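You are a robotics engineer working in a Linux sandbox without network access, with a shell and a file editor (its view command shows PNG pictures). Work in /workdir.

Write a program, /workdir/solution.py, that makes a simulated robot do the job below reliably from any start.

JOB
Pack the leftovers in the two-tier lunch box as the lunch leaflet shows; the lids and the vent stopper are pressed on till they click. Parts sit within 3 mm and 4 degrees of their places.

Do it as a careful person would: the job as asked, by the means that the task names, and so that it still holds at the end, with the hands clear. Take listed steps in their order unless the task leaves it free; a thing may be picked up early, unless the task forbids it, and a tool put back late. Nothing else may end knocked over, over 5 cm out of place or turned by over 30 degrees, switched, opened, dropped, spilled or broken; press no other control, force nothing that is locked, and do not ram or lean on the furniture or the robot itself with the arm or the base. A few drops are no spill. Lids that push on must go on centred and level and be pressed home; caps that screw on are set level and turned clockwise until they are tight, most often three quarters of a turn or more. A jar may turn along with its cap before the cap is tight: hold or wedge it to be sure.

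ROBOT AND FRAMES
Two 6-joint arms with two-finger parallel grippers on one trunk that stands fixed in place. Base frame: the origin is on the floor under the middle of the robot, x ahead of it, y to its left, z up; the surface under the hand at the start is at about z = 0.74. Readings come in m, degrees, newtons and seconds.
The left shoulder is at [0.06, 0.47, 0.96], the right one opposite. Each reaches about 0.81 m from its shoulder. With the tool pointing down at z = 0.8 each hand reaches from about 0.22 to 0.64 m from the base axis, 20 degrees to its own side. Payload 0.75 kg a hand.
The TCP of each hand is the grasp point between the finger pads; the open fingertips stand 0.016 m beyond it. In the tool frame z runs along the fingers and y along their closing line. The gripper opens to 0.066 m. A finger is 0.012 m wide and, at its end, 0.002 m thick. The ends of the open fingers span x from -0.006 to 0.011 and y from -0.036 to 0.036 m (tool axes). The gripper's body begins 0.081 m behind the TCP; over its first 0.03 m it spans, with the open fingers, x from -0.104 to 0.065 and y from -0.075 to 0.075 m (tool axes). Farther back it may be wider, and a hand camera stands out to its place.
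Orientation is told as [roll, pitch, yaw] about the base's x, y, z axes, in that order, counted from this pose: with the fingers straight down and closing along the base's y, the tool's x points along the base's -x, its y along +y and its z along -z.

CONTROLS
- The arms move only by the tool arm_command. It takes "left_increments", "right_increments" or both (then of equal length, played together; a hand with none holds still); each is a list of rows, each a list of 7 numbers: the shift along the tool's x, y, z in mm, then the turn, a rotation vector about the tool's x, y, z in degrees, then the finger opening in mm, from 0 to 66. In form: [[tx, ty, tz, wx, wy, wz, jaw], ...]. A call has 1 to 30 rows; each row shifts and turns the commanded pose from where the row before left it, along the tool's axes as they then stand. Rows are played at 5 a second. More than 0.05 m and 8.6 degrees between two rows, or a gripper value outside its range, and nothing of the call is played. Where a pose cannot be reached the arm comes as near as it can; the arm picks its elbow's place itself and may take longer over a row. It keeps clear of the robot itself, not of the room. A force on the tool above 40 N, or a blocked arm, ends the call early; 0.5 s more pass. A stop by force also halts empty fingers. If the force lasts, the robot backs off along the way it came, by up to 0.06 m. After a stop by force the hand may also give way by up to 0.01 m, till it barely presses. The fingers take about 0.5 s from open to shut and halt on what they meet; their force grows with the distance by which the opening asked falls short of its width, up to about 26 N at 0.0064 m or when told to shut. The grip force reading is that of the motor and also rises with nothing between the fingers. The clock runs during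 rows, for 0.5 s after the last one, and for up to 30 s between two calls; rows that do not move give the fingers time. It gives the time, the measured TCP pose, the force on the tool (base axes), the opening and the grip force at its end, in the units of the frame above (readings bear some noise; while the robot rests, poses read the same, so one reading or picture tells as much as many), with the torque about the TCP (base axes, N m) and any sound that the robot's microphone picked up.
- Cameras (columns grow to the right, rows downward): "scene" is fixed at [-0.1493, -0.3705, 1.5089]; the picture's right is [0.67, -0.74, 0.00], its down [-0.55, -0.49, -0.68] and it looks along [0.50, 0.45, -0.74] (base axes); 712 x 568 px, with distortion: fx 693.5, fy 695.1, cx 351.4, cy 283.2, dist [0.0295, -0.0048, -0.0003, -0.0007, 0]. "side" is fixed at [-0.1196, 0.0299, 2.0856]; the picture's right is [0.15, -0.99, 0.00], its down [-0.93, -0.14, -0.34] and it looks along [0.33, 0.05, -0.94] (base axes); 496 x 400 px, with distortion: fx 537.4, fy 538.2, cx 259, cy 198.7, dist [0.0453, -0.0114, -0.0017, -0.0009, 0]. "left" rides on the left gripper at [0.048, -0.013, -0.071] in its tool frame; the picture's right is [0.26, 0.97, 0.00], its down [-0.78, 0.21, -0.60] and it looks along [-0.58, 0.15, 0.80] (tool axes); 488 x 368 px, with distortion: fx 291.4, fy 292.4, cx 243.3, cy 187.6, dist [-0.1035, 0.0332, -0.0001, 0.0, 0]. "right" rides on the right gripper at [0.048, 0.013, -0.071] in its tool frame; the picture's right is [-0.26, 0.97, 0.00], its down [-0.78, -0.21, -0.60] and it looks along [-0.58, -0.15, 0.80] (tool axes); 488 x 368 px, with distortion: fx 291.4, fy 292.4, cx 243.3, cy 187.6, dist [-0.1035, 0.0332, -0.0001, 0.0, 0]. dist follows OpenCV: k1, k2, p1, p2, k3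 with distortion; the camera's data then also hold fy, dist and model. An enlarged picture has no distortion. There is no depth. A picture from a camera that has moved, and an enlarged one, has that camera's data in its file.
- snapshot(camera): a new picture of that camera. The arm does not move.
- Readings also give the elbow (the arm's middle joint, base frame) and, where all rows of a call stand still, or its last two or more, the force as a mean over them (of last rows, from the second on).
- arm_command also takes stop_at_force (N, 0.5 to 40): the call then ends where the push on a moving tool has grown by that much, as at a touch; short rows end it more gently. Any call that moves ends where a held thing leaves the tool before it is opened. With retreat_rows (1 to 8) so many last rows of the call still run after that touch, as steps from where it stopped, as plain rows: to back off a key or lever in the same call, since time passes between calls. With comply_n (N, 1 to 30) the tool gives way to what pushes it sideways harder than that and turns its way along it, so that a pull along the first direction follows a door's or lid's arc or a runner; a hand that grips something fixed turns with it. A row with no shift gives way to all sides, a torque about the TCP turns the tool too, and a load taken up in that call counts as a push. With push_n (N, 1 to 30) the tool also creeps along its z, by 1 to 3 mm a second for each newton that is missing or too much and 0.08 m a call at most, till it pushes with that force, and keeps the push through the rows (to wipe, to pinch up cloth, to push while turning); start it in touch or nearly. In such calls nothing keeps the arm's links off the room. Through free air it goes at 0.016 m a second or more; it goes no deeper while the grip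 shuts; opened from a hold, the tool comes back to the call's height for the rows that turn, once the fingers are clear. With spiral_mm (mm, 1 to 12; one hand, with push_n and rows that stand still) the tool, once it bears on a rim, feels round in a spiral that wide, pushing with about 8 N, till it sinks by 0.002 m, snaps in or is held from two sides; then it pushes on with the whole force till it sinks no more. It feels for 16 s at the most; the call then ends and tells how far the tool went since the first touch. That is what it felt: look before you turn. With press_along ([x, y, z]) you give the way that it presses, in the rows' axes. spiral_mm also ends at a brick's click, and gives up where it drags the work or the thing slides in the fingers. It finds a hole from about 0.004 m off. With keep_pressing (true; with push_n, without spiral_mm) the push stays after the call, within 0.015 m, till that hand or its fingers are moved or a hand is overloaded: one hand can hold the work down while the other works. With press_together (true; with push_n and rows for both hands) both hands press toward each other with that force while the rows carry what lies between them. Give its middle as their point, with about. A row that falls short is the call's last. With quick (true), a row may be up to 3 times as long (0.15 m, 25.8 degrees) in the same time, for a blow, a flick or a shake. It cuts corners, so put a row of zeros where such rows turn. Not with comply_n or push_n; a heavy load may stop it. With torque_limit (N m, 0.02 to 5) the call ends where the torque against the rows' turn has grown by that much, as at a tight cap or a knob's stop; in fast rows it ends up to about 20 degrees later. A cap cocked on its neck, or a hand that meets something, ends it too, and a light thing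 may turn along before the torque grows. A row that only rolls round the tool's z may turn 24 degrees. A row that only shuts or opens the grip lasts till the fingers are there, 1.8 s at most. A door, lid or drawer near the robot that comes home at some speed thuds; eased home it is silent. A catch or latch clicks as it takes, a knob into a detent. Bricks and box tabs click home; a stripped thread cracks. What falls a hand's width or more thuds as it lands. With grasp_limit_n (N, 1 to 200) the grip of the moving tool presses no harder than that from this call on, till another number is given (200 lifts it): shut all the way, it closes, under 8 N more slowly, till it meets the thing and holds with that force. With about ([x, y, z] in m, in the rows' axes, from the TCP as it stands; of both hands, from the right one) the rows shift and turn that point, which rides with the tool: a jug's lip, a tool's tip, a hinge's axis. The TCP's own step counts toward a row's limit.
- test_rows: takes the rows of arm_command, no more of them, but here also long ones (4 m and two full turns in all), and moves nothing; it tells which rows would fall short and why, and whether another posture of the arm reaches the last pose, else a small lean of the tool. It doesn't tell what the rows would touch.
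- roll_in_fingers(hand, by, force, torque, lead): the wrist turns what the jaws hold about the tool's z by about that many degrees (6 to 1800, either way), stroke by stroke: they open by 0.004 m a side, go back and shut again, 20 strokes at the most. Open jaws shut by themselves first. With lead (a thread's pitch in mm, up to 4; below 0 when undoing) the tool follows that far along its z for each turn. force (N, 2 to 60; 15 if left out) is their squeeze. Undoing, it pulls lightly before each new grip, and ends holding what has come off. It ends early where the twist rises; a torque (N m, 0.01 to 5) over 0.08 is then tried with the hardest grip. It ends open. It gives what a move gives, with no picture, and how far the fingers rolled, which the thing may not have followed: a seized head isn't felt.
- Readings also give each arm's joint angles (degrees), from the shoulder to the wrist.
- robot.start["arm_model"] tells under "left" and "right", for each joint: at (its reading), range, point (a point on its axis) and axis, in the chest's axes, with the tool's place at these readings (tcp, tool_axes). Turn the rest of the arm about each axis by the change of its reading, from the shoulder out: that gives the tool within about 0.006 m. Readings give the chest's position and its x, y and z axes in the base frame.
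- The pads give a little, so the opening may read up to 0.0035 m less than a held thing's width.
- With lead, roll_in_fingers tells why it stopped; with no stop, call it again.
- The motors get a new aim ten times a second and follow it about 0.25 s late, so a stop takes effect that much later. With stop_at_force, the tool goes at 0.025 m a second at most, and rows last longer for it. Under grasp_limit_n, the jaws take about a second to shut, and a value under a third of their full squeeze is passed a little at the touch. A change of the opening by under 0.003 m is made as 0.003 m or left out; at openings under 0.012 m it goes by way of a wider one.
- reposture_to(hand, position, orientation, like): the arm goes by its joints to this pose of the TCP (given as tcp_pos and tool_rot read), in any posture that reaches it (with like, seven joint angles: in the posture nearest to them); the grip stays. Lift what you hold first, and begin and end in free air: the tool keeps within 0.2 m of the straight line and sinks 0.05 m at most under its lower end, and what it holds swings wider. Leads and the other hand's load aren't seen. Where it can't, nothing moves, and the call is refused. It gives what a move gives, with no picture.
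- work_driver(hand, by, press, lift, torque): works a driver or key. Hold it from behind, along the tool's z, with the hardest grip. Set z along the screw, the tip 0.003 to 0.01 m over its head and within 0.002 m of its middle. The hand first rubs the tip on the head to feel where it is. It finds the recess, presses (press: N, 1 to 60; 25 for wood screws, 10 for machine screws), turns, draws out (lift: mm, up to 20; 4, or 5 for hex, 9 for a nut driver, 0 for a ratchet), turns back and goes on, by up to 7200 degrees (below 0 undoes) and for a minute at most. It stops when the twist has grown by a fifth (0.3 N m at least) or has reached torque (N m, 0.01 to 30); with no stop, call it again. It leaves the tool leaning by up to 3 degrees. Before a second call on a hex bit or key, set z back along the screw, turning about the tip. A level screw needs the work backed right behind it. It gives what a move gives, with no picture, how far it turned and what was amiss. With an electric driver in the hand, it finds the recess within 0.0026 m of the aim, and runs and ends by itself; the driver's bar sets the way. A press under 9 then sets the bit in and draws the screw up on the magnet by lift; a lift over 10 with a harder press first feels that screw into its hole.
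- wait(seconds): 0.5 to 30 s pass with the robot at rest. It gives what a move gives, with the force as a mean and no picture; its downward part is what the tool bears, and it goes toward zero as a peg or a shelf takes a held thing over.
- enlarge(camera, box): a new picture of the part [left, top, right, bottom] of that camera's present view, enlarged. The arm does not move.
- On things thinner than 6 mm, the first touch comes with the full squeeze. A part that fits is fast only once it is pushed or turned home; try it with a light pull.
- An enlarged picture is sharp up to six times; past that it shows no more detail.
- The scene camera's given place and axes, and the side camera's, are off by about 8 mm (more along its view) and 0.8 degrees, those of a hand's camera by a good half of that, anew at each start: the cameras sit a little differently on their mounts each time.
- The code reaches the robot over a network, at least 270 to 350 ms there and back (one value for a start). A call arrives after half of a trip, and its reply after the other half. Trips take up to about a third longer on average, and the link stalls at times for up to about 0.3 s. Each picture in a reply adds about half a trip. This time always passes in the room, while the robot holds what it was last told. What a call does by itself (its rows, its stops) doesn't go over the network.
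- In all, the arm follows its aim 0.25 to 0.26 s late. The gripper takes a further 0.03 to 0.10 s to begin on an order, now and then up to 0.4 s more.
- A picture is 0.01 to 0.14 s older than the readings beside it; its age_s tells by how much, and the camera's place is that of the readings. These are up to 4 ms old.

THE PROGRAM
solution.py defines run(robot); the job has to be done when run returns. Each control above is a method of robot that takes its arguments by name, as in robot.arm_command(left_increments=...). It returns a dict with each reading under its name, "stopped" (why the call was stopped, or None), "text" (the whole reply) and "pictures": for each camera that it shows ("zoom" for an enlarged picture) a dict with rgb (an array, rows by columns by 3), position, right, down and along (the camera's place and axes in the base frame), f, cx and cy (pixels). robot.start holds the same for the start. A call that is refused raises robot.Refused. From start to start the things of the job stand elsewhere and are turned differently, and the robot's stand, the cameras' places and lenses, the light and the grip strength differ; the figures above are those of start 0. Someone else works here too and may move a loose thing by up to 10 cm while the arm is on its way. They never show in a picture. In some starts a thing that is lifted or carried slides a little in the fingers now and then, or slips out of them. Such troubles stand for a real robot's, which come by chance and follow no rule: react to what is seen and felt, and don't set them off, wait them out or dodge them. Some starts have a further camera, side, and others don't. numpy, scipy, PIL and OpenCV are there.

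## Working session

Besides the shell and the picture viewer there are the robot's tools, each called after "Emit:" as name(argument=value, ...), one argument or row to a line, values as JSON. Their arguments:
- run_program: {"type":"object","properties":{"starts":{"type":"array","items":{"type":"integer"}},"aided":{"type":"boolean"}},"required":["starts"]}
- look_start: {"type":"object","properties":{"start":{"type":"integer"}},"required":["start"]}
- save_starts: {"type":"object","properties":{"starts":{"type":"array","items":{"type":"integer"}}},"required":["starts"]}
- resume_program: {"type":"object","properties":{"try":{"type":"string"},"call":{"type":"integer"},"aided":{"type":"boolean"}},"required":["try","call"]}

Start 0 reads:
time_s: 0.0
left_tcp_pos: [0.3088, 0.1739, 1.0652]
left_tool_rot: [0.6, 0.4, 0.0]
left_ft_force: [0.5, 0.2, 0.2]
left_moment: [-0.01, -0.01, 0.0]
left_finger_gap: 0.066
left_gripper_force: 0.1
left_joint angles: [49.9, 5.8, 0.0, 81.9, 0.0, 93.1, 49.9]
left_elbow: [0.117, 0.4019, 1.2531]
right_tcp_pos: [0.3805, -0.1729, 0.9896]
right_tool_rot: [-0.5, 0.4, 0.1]
right_ft_force: [0.5, -0.1, -0.6]
right_moment: [0.0, -0.02, -0.02]
right_finger_gap: 0.066
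right_gripper_force: 0.1
right_joint angles: [42.9, 16.5, 0.0, 81.4, -0.1, 82.8, 42.7]
right_elbow: [0.164, -0.373, 1.2311]
chest position: [0.0001, -0.0001, 0.9599]
chest axes: [[1.0, 0.0, 0.0], [0.0, 1.0, 0.0], [0.0, 0.0, 1.0]]
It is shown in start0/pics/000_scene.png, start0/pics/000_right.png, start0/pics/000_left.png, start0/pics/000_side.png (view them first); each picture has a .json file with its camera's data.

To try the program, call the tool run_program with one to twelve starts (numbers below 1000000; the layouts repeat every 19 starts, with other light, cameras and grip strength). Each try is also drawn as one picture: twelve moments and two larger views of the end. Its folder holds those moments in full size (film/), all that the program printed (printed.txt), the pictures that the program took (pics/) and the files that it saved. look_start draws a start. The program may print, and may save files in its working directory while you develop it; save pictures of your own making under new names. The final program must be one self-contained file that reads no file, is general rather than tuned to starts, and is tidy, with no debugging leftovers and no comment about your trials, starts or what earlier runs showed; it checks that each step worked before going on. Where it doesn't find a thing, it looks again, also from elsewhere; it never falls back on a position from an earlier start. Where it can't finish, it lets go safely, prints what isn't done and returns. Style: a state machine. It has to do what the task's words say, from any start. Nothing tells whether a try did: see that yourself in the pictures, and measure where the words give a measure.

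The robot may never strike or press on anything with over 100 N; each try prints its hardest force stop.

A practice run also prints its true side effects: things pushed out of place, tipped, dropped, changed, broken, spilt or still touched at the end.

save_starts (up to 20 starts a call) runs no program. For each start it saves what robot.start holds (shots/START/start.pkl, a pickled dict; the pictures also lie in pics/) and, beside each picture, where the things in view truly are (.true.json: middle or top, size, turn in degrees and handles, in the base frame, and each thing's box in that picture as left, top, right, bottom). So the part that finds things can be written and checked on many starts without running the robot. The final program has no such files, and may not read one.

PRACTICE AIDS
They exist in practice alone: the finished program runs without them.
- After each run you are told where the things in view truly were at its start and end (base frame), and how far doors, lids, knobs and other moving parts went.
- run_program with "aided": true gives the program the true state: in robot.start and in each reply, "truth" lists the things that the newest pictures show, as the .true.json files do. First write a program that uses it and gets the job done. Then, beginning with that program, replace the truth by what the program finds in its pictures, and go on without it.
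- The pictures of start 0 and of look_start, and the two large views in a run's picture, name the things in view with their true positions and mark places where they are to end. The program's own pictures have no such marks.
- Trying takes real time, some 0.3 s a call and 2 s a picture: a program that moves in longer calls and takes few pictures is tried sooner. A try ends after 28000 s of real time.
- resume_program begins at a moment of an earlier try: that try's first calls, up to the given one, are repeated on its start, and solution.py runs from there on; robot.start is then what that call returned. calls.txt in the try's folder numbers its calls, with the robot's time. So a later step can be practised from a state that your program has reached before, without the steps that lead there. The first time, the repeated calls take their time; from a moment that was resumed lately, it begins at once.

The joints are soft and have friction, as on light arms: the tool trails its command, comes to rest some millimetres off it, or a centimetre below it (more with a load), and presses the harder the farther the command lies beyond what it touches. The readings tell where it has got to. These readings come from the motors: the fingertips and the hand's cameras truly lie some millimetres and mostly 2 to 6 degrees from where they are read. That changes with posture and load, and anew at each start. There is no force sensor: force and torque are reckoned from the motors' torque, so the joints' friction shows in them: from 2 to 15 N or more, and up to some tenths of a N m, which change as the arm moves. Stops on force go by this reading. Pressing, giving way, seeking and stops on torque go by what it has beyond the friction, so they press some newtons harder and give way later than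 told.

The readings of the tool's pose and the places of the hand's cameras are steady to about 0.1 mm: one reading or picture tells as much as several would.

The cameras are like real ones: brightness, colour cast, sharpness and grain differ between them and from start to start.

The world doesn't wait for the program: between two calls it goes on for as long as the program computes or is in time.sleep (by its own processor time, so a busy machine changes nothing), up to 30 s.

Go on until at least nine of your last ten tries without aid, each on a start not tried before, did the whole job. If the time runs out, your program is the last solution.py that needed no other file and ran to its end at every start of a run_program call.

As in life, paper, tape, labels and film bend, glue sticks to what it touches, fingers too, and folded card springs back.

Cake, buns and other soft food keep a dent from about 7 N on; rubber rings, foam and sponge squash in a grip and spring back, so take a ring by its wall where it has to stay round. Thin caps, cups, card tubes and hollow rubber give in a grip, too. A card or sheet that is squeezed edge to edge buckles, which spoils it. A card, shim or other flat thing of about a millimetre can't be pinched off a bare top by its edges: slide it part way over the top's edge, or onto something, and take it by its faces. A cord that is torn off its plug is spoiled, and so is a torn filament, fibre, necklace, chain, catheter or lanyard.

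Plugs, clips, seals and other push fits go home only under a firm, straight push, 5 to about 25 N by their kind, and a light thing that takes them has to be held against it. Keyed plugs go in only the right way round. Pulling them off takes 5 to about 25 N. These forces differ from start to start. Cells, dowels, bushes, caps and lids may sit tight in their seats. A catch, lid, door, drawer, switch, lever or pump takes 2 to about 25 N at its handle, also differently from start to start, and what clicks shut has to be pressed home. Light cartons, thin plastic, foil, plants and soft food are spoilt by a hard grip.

```bash
cd /workdir; ls -laR . | head -50; nproc; free -g; python3 -c "import cv2, scipy, numpy; print(cv2.__version__, scipy.__version__, numpy.__version__)"; cat start0/pics/*.json
```

```text
.:
total 16
drwxr-xr-x  4 agent agent 4096 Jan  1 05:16 .
drwxr-xr-x 22 root  root  4096 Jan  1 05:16 ..
drwxr-xr-x  2 agent agent 4096 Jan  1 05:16 pics
drwxr-xr-x  3 agent agent 4096 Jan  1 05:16 start0

./pics:
total 8
drwxr-xr-x 2 agent agent 4096 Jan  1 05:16 .
drwxr-xr-x 4 agent agent 4096 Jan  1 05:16 ..

./start0:
total 12
drwxr-xr-x 3 agent agent 4096 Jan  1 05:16 .
drwxr-xr-x 4 agent agent 4096 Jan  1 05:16 ..
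drwxr-xr-x 2 agent agent 4096 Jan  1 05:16 pics

./start0/pics:
total 1416
drwxr-xr-x 2 agent agent   4096 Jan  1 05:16 .
drwxr-xr-x 3 agent agent   4096 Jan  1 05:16 ..
-rw-r--r-- 1 agent agent    272 Jan  1  1970 000_left.json
-rw-r--r-- 1 agent agent 267941 Jan  1  1970 000_left.png
-rw-r--r-- 1 agent agent    275 Jan  1  1970 000_right.json
-rw-r--r-- 1 agent agent 283125 Jan  1  1970 000_right.png
-rw-r--r-- 1 agent agent    280 Jan  1  1970 000_scene.json
-rw-r--r-- 1 agent agent 562736 Jan  1  1970 000_scene.png
-rw-r--r-- 1 agent agent    277 Jan  1  1970 000_side.json
-rw-r--r-- 1 agent agent 300735 Jan  1  1970 000_side.png
2
               total        used        free      shared  buff/cache   available
Mem:               3           0           3           0           0           3
Swap:              0           0           0
4.12.0 1.16.1 2.3.5
{"position": [0.2617, 0.1607, 1.136], "right": [-0.256, 0.9666, 0.0093], "down": [0.7794, 0.2007, 0.5934], "along": [0.5717, 0.1591, -0.8049], "f": 291.4, "cx": 243.3, "cy": 187.6, "fy": 292.4, "dist": [-0.1035, 0.0332, -0.0001, 0.0, 0], "model": "radial", "age_s": 0.035}{"position": [0.3331, -0.1594, 1.0605], "right": [0.2535, 0.9673, -0.0118], "down": [0.78, -0.1973, 0.5939], "along": [0.5721, -0.1598, -0.8045], "f": 291.4, "cx": 243.3, "cy": 187.6, "fy": 292.4, "dist": [-0.1035, 0.0332, -0.0001, 0.0, 0], "model": "radial", "age_s": 0.046}{"position": [-0.1493, -0.3705, 1.5089], "right": [0.6711, -0.7414, 0.0], "down": [-0.5451, -0.4934, -0.6778], "along": [0.5025, 0.4549, -0.7352], "f": 693.5, "cx": 351.4, "cy": 283.2, "fy": 695.1, "dist": [0.0295, -0.0048, -0.0003, -0.0007, 0], "model": "radial", "age_s": 0.091}{"position": [-0.1196, 0.0299, 2.0856], "right": [0.1528, -0.9883, 0.0], "down": [-0.9311, -0.144, -0.335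], "along": [0.3311, 0.0512, -0.9422], "f": 537.4, "cx": 259.0, "cy": 198.7, "fy": 538.2, "dist": [0.0453, -0.0114, -0.0017, -0.0009, 0], "model": "radial", "age_s": 0.086}
```

View /workdir/start0/pics/000_scene.png

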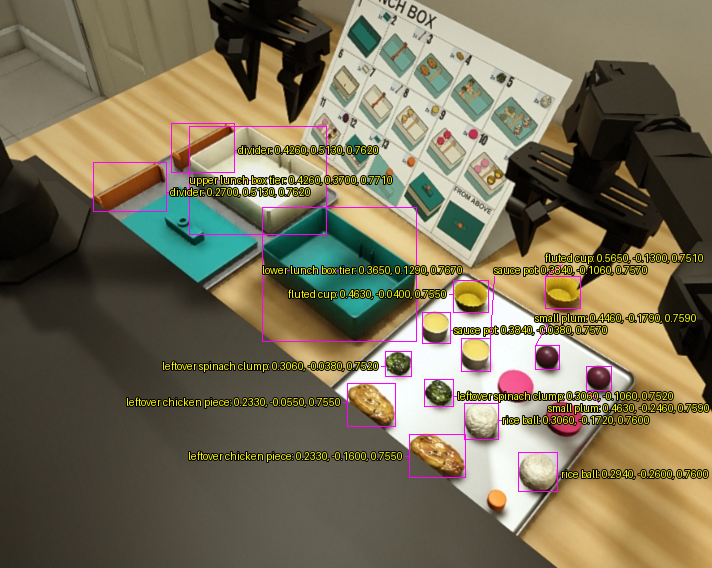

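View /workdir/start0/pics/000_right.png

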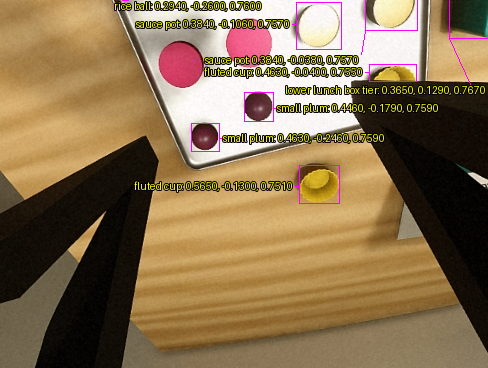

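View /workdir/start0/pics/000_left.png

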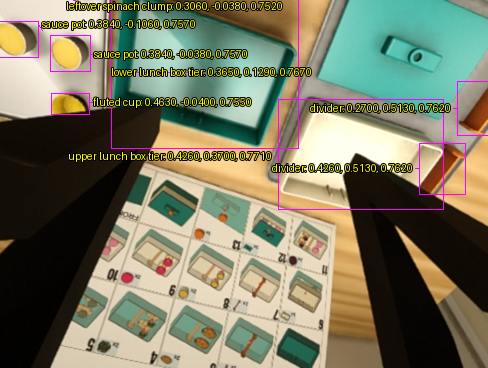

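View /workdir/start0/pics/000_side.png

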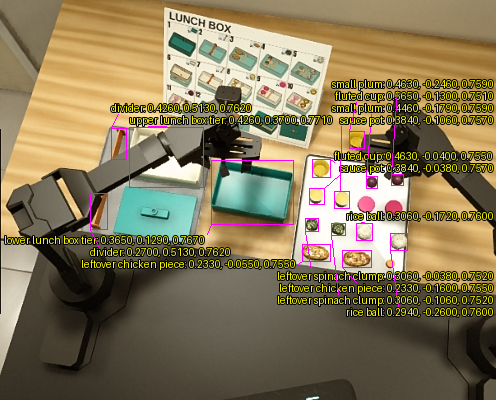

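Emit:
save_starts(
  starts=[0,1,2,3,4,5,6,7,8,9,10,11,12,13,14,15,16,17,18],
)

```text
shots/0: start.pkl, pics/000_scene.true.json, pics/000_right.true.json, pics/000_left.true.json, pics/000_side.true.json
shots/1: start.pkl, pics/000_scene.true.json, pics/000_right.true.json, pics/000_left.true.json, pics/000_side.true.json
shots/2: start.pkl, pics/000_scene.true.json, pics/000_right.true.json, pics/000_left.true.json, pics/000_side.true.json
shots/3: start.pkl, pics/000_scene.true.json, pics/000_right.true.json, pics/000_left.true.json, pics/000_side.true.json
shots/4: start.pkl, pics/000_scene.true.json, pics/000_right.true.json, pics/000_left.true.json, pics/000_side.true.json
shots/5: start.pkl, pics/000_scene.true.json, pics/000_right.true.json, pics/000_left.true.json, pics/000_side.true.json
shots/6: start.pkl, pics/000_scene.true.json, pics/000_right.true.json, pics/000_left.true.json, pics/000_side.true.json
shots/7: start.pkl, pics/000_scene.true.json, pics/000_right.true.json, pics/000_left.true.json, pics/000_side.true.json
shots/8: start.pkl, pics/000_scene.true.json, pics/000_right.true.json, pics/000_left.true.json, pics/000_side.true.json
shots/9: start.pkl, pics/000_scene.true.json, pics/000_right.true.json, pics/000_left.true.json, pics/000_side.true.json
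shots/10: start.pkl, pics/000_scene.true.json, pics/000_right.true.json, pics/000_left.true.json, pics/000_side.true.json
shots/11: start.pkl, pics/000_scene.true.json, pics/000_right.true.json, pics/000_left.true.json, pics/000_side.true.json
shots/12: start.pkl, pics/000_scene.true.json, pics/000_right.true.json, pics/000_left.true.json, pics/000_side.true.json
shots/13: start.pkl, pics/000_scene.true.json, pics/000_right.true.json, pics/000_left.true.json, pics/000_side.true.json
shots/14: start.pkl, pics/000_scene.true.json, pics/000_right.true.json, pics/000_left.true.json, pics/000_side.true.json
shots/15: start.pkl, pics/000_scene.true.json, pics/000_right.true.json, pics/000_left.true.json, pics/000_side.true.json
shots/16: start.pkl, pics/000_scene.true.json, pics/000_right.true.json, pics/000_left.true.json, pics/000_side.true.json
shots/17: start.pkl, pics/000_scene.true.json, pics/000_right.true.json, pics/000_left.true.json, pics/000_side.true.json
shots/18: start.pkl, pics/000_scene.true.json, pics/000_right.true.json, pics/000_left.true.json, pics/000_side.true.json
```

```bash
cd /workdir; ls shots/0 shots/0/pics; cat shots/0/pics/000_scene.true.json; echo; python3 -c "
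import pickle
s=pickle.load(open('shots/0/start.pkl','rb'))
for k,v in s.items():
    if k=='pictures':
        for c,p in v.items(): print(c,{a:(b if a!='rgb' else b.shape) for a,b in p.items()})
    else: print(k,v)
"
```

```text
shots/0:
pics
start.pkl

shots/0/pics:
000_left.json
000_left.png
000_left.true.json
000_right.json
000_right.png
000_right.true.json
000_scene.json
000_scene.png
000_scene.true.json
000_side.json
000_side.png
000_side.true.json
{"time_s": 0.0, "things": [{"name": "lower lunch box tier", "centre": [0.365, 0.129, 0.767], "size": [0.196, 0.13, 0.054], "yaw": -92.0, "tilt": 0, "foot_top_z": [0.74, 0.794], "box": [262, 207, 416, 341]}, {"name": "upper lunch box tier", "centre": [0.426, 0.37, 0.771], "size": [0.196, 0.13, 0.054], "yaw": -90.0, "tilt": 0, "foot_top_z": [0.744, 0.798], "box": [189, 126, 326, 234]}, {"name": "divider", "centre": [0.27, 0.513, 0.762], "size": [0.02, 0.123, 0.036], "yaw": -90.0, "tilt": 0, "foot_top_z": [0.744, 0.78], "box": [93, 162, 166, 211]}, {"name": "leftover chicken piece", "centre": [0.233, -0.055, 0.755], "size": [0.07, 0.04, 0.022], "yaw": -95.0, "tilt": 0, "foot_top_z": [0.744, 0.766], "box": [347, 383, 395, 426]}, {"name": "leftover spinach clump", "centre": [0.306, -0.038, 0.752], "size": [0.033, 0.033, 0.016], "yaw": -90.0, "tilt": 0, "foot_top_z": [0.744, 0.76], "box": [385, 351, 411, 376]}, {"name": "rice ball", "centre": [0.306, -0.172, 0.76], "size": [0.042, 0.042, 0.032], "yaw": -90.0, "tilt": 0, "foot_top_z": [0.744, 0.776], "box": [464, 403, 498, 439]}, {"name": "sauce pot", "centre": [0.384, -0.038, 0.757], "size": [0.038, 0.038, 0.026], "yaw": -90.0, "tilt": 0, "foot_top_z": [0.744, 0.77], "box": [422, 312, 450, 343]}, {"name": "fluted cup", "centre": [0.463, -0.04, 0.755], "size": [0.049, 0.047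, 0.023], "yaw": -90.0, "tilt": 0, "foot_top_z": [0.744, 0.767], "box": [453, 280, 488, 312]}, {"name": "small plum", "centre": [0.446, -0.179, 0.759], "size": [0.031, 0.031, 0.03], "yaw": 1.0, "tilt": 0, "foot_top_z": [0.744, 0.774], "box": [535, 345, 559, 369]}, {"name": "divider", "centre": [0.426, 0.513, 0.762], "size": [0.02, 0.123, 0.036], "yaw": -90.0, "tilt": 0, "foot_top_z": [0.744, 0.78], "box": [171, 123, 234, 172]}, {"name": "leftover chicken piece", "centre": [0.233, -0.16, 0.755], "size": [0.07, 0.04, 0.022], "yaw": -85.0, "tilt": 0, "foot_top_z": [0.744, 0.766], "box": [409, 434, 465, 477]}, {"name": "leftover spinach clump", "centre": [0.306, -0.106, 0.752], "size": [0.033, 0.033, 0.016], "yaw": -10.0, "tilt": 0, "foot_top_z": [0.744, 0.76], "box": [424, 379, 453, 406]}, {"name": "rice ball", "centre": [0.294, -0.26, 0.76], "size": [0.042, 0.042, 0.032], "yaw": 44.0, "tilt": 0, "foot_top_z": [0.744, 0.776], "box": [518, 452, 557, 491]}, {"name": "sauce pot", "centre": [0.384, -0.106, 0.757], "size": [0.038, 0.038, 0.026], "yaw": -90.0, "tilt": 0, "foot_top_z": [0.744, 0.77], "box": [461, 338, 490, 371]}, {"name": "fluted cup", "centre": [0.565, -0.13, 0.751], "size": [0.049, 0.047, 0.023], "yaw": -6.0, "tilt": 0, "foot_top_z": [0.74, 0.763], "box": [545, 276, 580, 308]}, {"name": "small plum", "centre": [0.463, -0.246, 0.759], "size": [0.031, 0.031, 0.03], "yaw": -90.0, "tilt": 0, "foot_top_z": [0.744, 0.774], "box": [586, 366, 611, 390]}]}
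stopped None
text time_s: 0.0
left_tcp_pos: [0.3088, 0.1739, 1.0652]
left_tool_rot: [0.6, 0.4, 0.0]
left_ft_force: [0.5, 0.2, 0.2]
left_moment: [-0.01, -0.01, 0.0]
left_finger_gap: 0.066
left_gripper_force: 0.1
left_joint angles: [49.9, 5.8, 0.0, 81.9, 0.0, 93.1, 49.9]
left_elbow: [0.117, 0.4019, 1.2531]
right_tcp_pos: [0.3805, -0.1729, 0.9896]
right_tool_rot: [-0.5, 0.4, 0.1]
right_ft_force: [0.5, -0.1, -0.6]
right_moment: [0.0, -0.02, -0.02]
right_finger_gap: 0.066
right_gripper_force: 0.1
right_joint angles: [42.9, 16.5, 0.0, 81.4, -0.1, 82.8, 42.7]
right_elbow: [0.164, -0.373, 1.2311]
chest position: [0.0001, -0.0001, 0.9599]
chest axes: [[1.0, 0.0, 0.0], [0.0, 1.0, 0.0], [0.0, 0.0, 1.0]]
time_s 0.0
left_tcp_pos [0.3088, 0.1739, 1.0652]
left_tool_rot [0.6, 0.4, 0.0]
left_ft_force [0.5, 0.2, 0.2]
left_moment [-0.01, -0.01, 0.0]
left_finger_gap 0.066
left_gripper_force 0.1
left_joint angles [49.9, 5.8, 0.0, 81.9, 0.0, 93.1, 49.9]
left_elbow [0.117, 0.4019, 1.2531]
right_tcp_pos [0.3805, -0.1729, 0.9896]
right_tool_rot [-0.5, 0.4, 0.1]
right_ft_force [0.5, -0.1, -0.6]
right_moment [0.0, -0.02, -0.02]
right_finger_gap 0.066
right_gripper_force 0.1
right_joint angles [42.9, 16.5, 0.0, 81.4, -0.1, 82.8, 42.7]
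right_elbow [0.164, -0.373, 1.2311]
chest position [0.0001, -0.0001, 0.9599]
chest axes [[1.0, 0.0, 0.0], [0.0, 1.0, 0.0], [0.0, 0.0, 1.0]]
scene {'position': array([-0.1493, -0.3705,  1.5089]), 'right': array([ 0.6711, -0.7414,  0.    ]), 'down': array([-0.5451, -0.4934, -0.6778]), 'along': array([ 0.5025,  0.4549, -0.7352]), 'f': 693.5, 'cx': 351.4, 'cy': 283.2, 'fy': 695.1, 'dist': array([ 0.0295, -0.0048, -0.0003, -0.0007,  0.    ]), 'model': 'radial', 'age_s': 0.091, 'rgb': (568, 712, 3)}
right {'position': array([ 0.3331, -0.1594,  1.0605]), 'right': array([ 0.2535,  0.9673, -0.0118]), 'down': array([ 0.78  , -0.1973,  0.5939]), 'along': array([ 0.5721, -0.1598, -0.8045]), 'f': 291.4, 'cx': 243.3, 'cy': 187.6, 'fy': 292.4, 'dist': array([-1.035e-01,  3.320e-02, -1.000e-04,  0.000e+00,  0.000e+00]), 'model': 'radial', 'age_s': 0.046, 'rgb': (368, 488, 3)}
left {'position': array([0.2617, 0.1607, 1.136 ]), 'right': array([-0.256 ,  0.9666,  0.0093]), 'down': array([0.7794, 0.2007, 0.5934]), 'along': array([ 0.5717,  0.1591, -0.8049]), 'f': 291.4, 'cx': 243.3, 'cy': 187.6, 'fy': 292.4, 'dist': array([-1.035e-01,  3.320e-02, -1.000e-04,  0.000e+00,  0.000e+00]), 'model': 'radial', 'age_s': 0.035, 'rgb': (368, 488, 3)}
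side {'position': array([-0.1196,  0.0299,  2.0856]), 'right': array([ 0.1528, -0.9883,  0.    ]), 'down': array([-0.9311, -0.144 , -0.335 ]), 'along': array([ 0.3311,  0.0512, -0.9422]), 'f': 537.4, 'cx': 259.0, 'cy': 198.7, 'fy': 538.2, 'dist': array([ 0.0453, -0.0114, -0.0017, -0.0009,  0.    ]), 'model': 'radial', 'age_s': 0.086, 'rgb': (400, 496, 3)}
arm_model {'left': {'at': [49.94, 5.76, 0.0, 81.85, 0.01, 93.12, 49.85], 'range': [[-175.0, 175.0], [-104.0, 70.0], [0.0, 0.0], [2.0, 178.0], [-175.0, 175.0], [-105.0, 126.0], [-175.0, 175.0]], 'point': [[0.06, 0.47, -0.048], [0.06, 0.47, 0.0], [0.06, 0.47, 0.0], [0.1175, 0.4016, 0.2925], [0.2461, 0.2487, 0.3009], [0.3104, 0.1722, 0.305], [0.3095, 0.1732, 0.2003]], 'axis': [[0.0, 0.0, -1.0], [0.7654, 0.6435, 0.0], [0.0, 0.0, 0.0], [0.7654, 0.6435, 0.0], [-0.643, 0.7648, -0.0417], [0.7654, 0.6435, -0.0001], [0.0083, -0.0097, 0.9999]], 'slides': [False, False, False, False, False, False, False], 'tcp': [0.3088, 0.1741, 0.1053], 'tool_axes': [[-1.0, 0.0008, 0.0075], [0.0008, 1.0, 0.0097], [-0.0075, 0.0097, -0.9999]]}, 'right': {'at': [42.86, 16.49, 0.0, 81.44, -0.06, 82.76, 42.72], 'range': [[-175.0, 175.0], [-104.0, 70.0], [0.0, 0.0], [2.0, 178.0], [-175.0, 175.0], [-105.0, 126.0], [-175.0, 175.0]], 'point': [[0.06, -0.47, -0.0481], [0.06, -0.47, 0.0], [0.06, -0.47, 0.0], [0.1643, -0.3733, 0.2708], [0.3095, -0.2385, 0.2432], [0.3821, -0.1712, 0.2294], [0.3813, -0.1721, 0.1247]], 'axis': [[0.0, 0.0, 1.0], [-0.6802, 0.7331, 0.0], [0.0, 0.0, 0.0], [-0.6802, 0.7331, 0.0], [0.7261, 0.6737, -0.1379], [-0.6803, 0.733, -0.0011], [-0.008, -0.0088, -0.9999]], 'slides': [False, False, False, False, False, False, False], 'tcp': [0.3806, -0.1729, 0.0297], 'tool_axes': [[-1.0, -0.0017, 0.0072], [-0.0017, 1.0, -0.0088], [-0.0072, -0.0088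, -0.9999]]}}
```

```bash
cd /workdir; mkdir -p w; cat > w/mont.py <<'E'
import sys, cv2, numpy as np
def mont(files,out,cols,scale=1.0,labels=None):
    ims=[cv2.imread(f) for f in files]
    ims=[cv2.resize(i,None,fx=scale,fy=scale,interpolation=cv2.INTER_AREA if scale<1 else cv2.INTER_CUBIC) for i in ims]
    h=max(i.shape[0] for i in ims); w=max(i.shape[1] for i in ims)
    rows=(len(ims)+cols-1)//cols
    M=np.zeros((rows*h,cols*w,3),np.uint8)
    for k,i in enumerate(ims):
        i=i.copy()
        cv2.putText(i,(labels[k] if labels else files[k][-28:]),(3,14),0,0.45,(0,0,0),3)
        cv2.putText(i,(labels[k] if labels else files[k][-28:]),(3,14),0,0.45,(255,255,255),1)
        M[k//cols*h:k//cols*h+i.shape[0],k%cols*w:k%cols*w+i.shape[1]]=i
    cv2.imwrite(out,M)
if __name__=='__main__':
    mont(sys.argv[4:],sys.argv[1],int(sys.argv[2]),float(sys.argv[3]))
E
python3 w/mont.py w/a.png 3 0.9 shots/{0,1,2,3,4,5}/pics/000_scene.png;python3 w/mont.py w/b.png 3 0.9 shots/{6,7,8,9,10,11}/pics/000_scene.png; python3 w/mont.py w/c.png 4 0.7 shots/{12,13,14,15,16,17,18}/pics/000_scene.png; ls shots/*/pics/000_side.png | wc -l
```

```text
19
```

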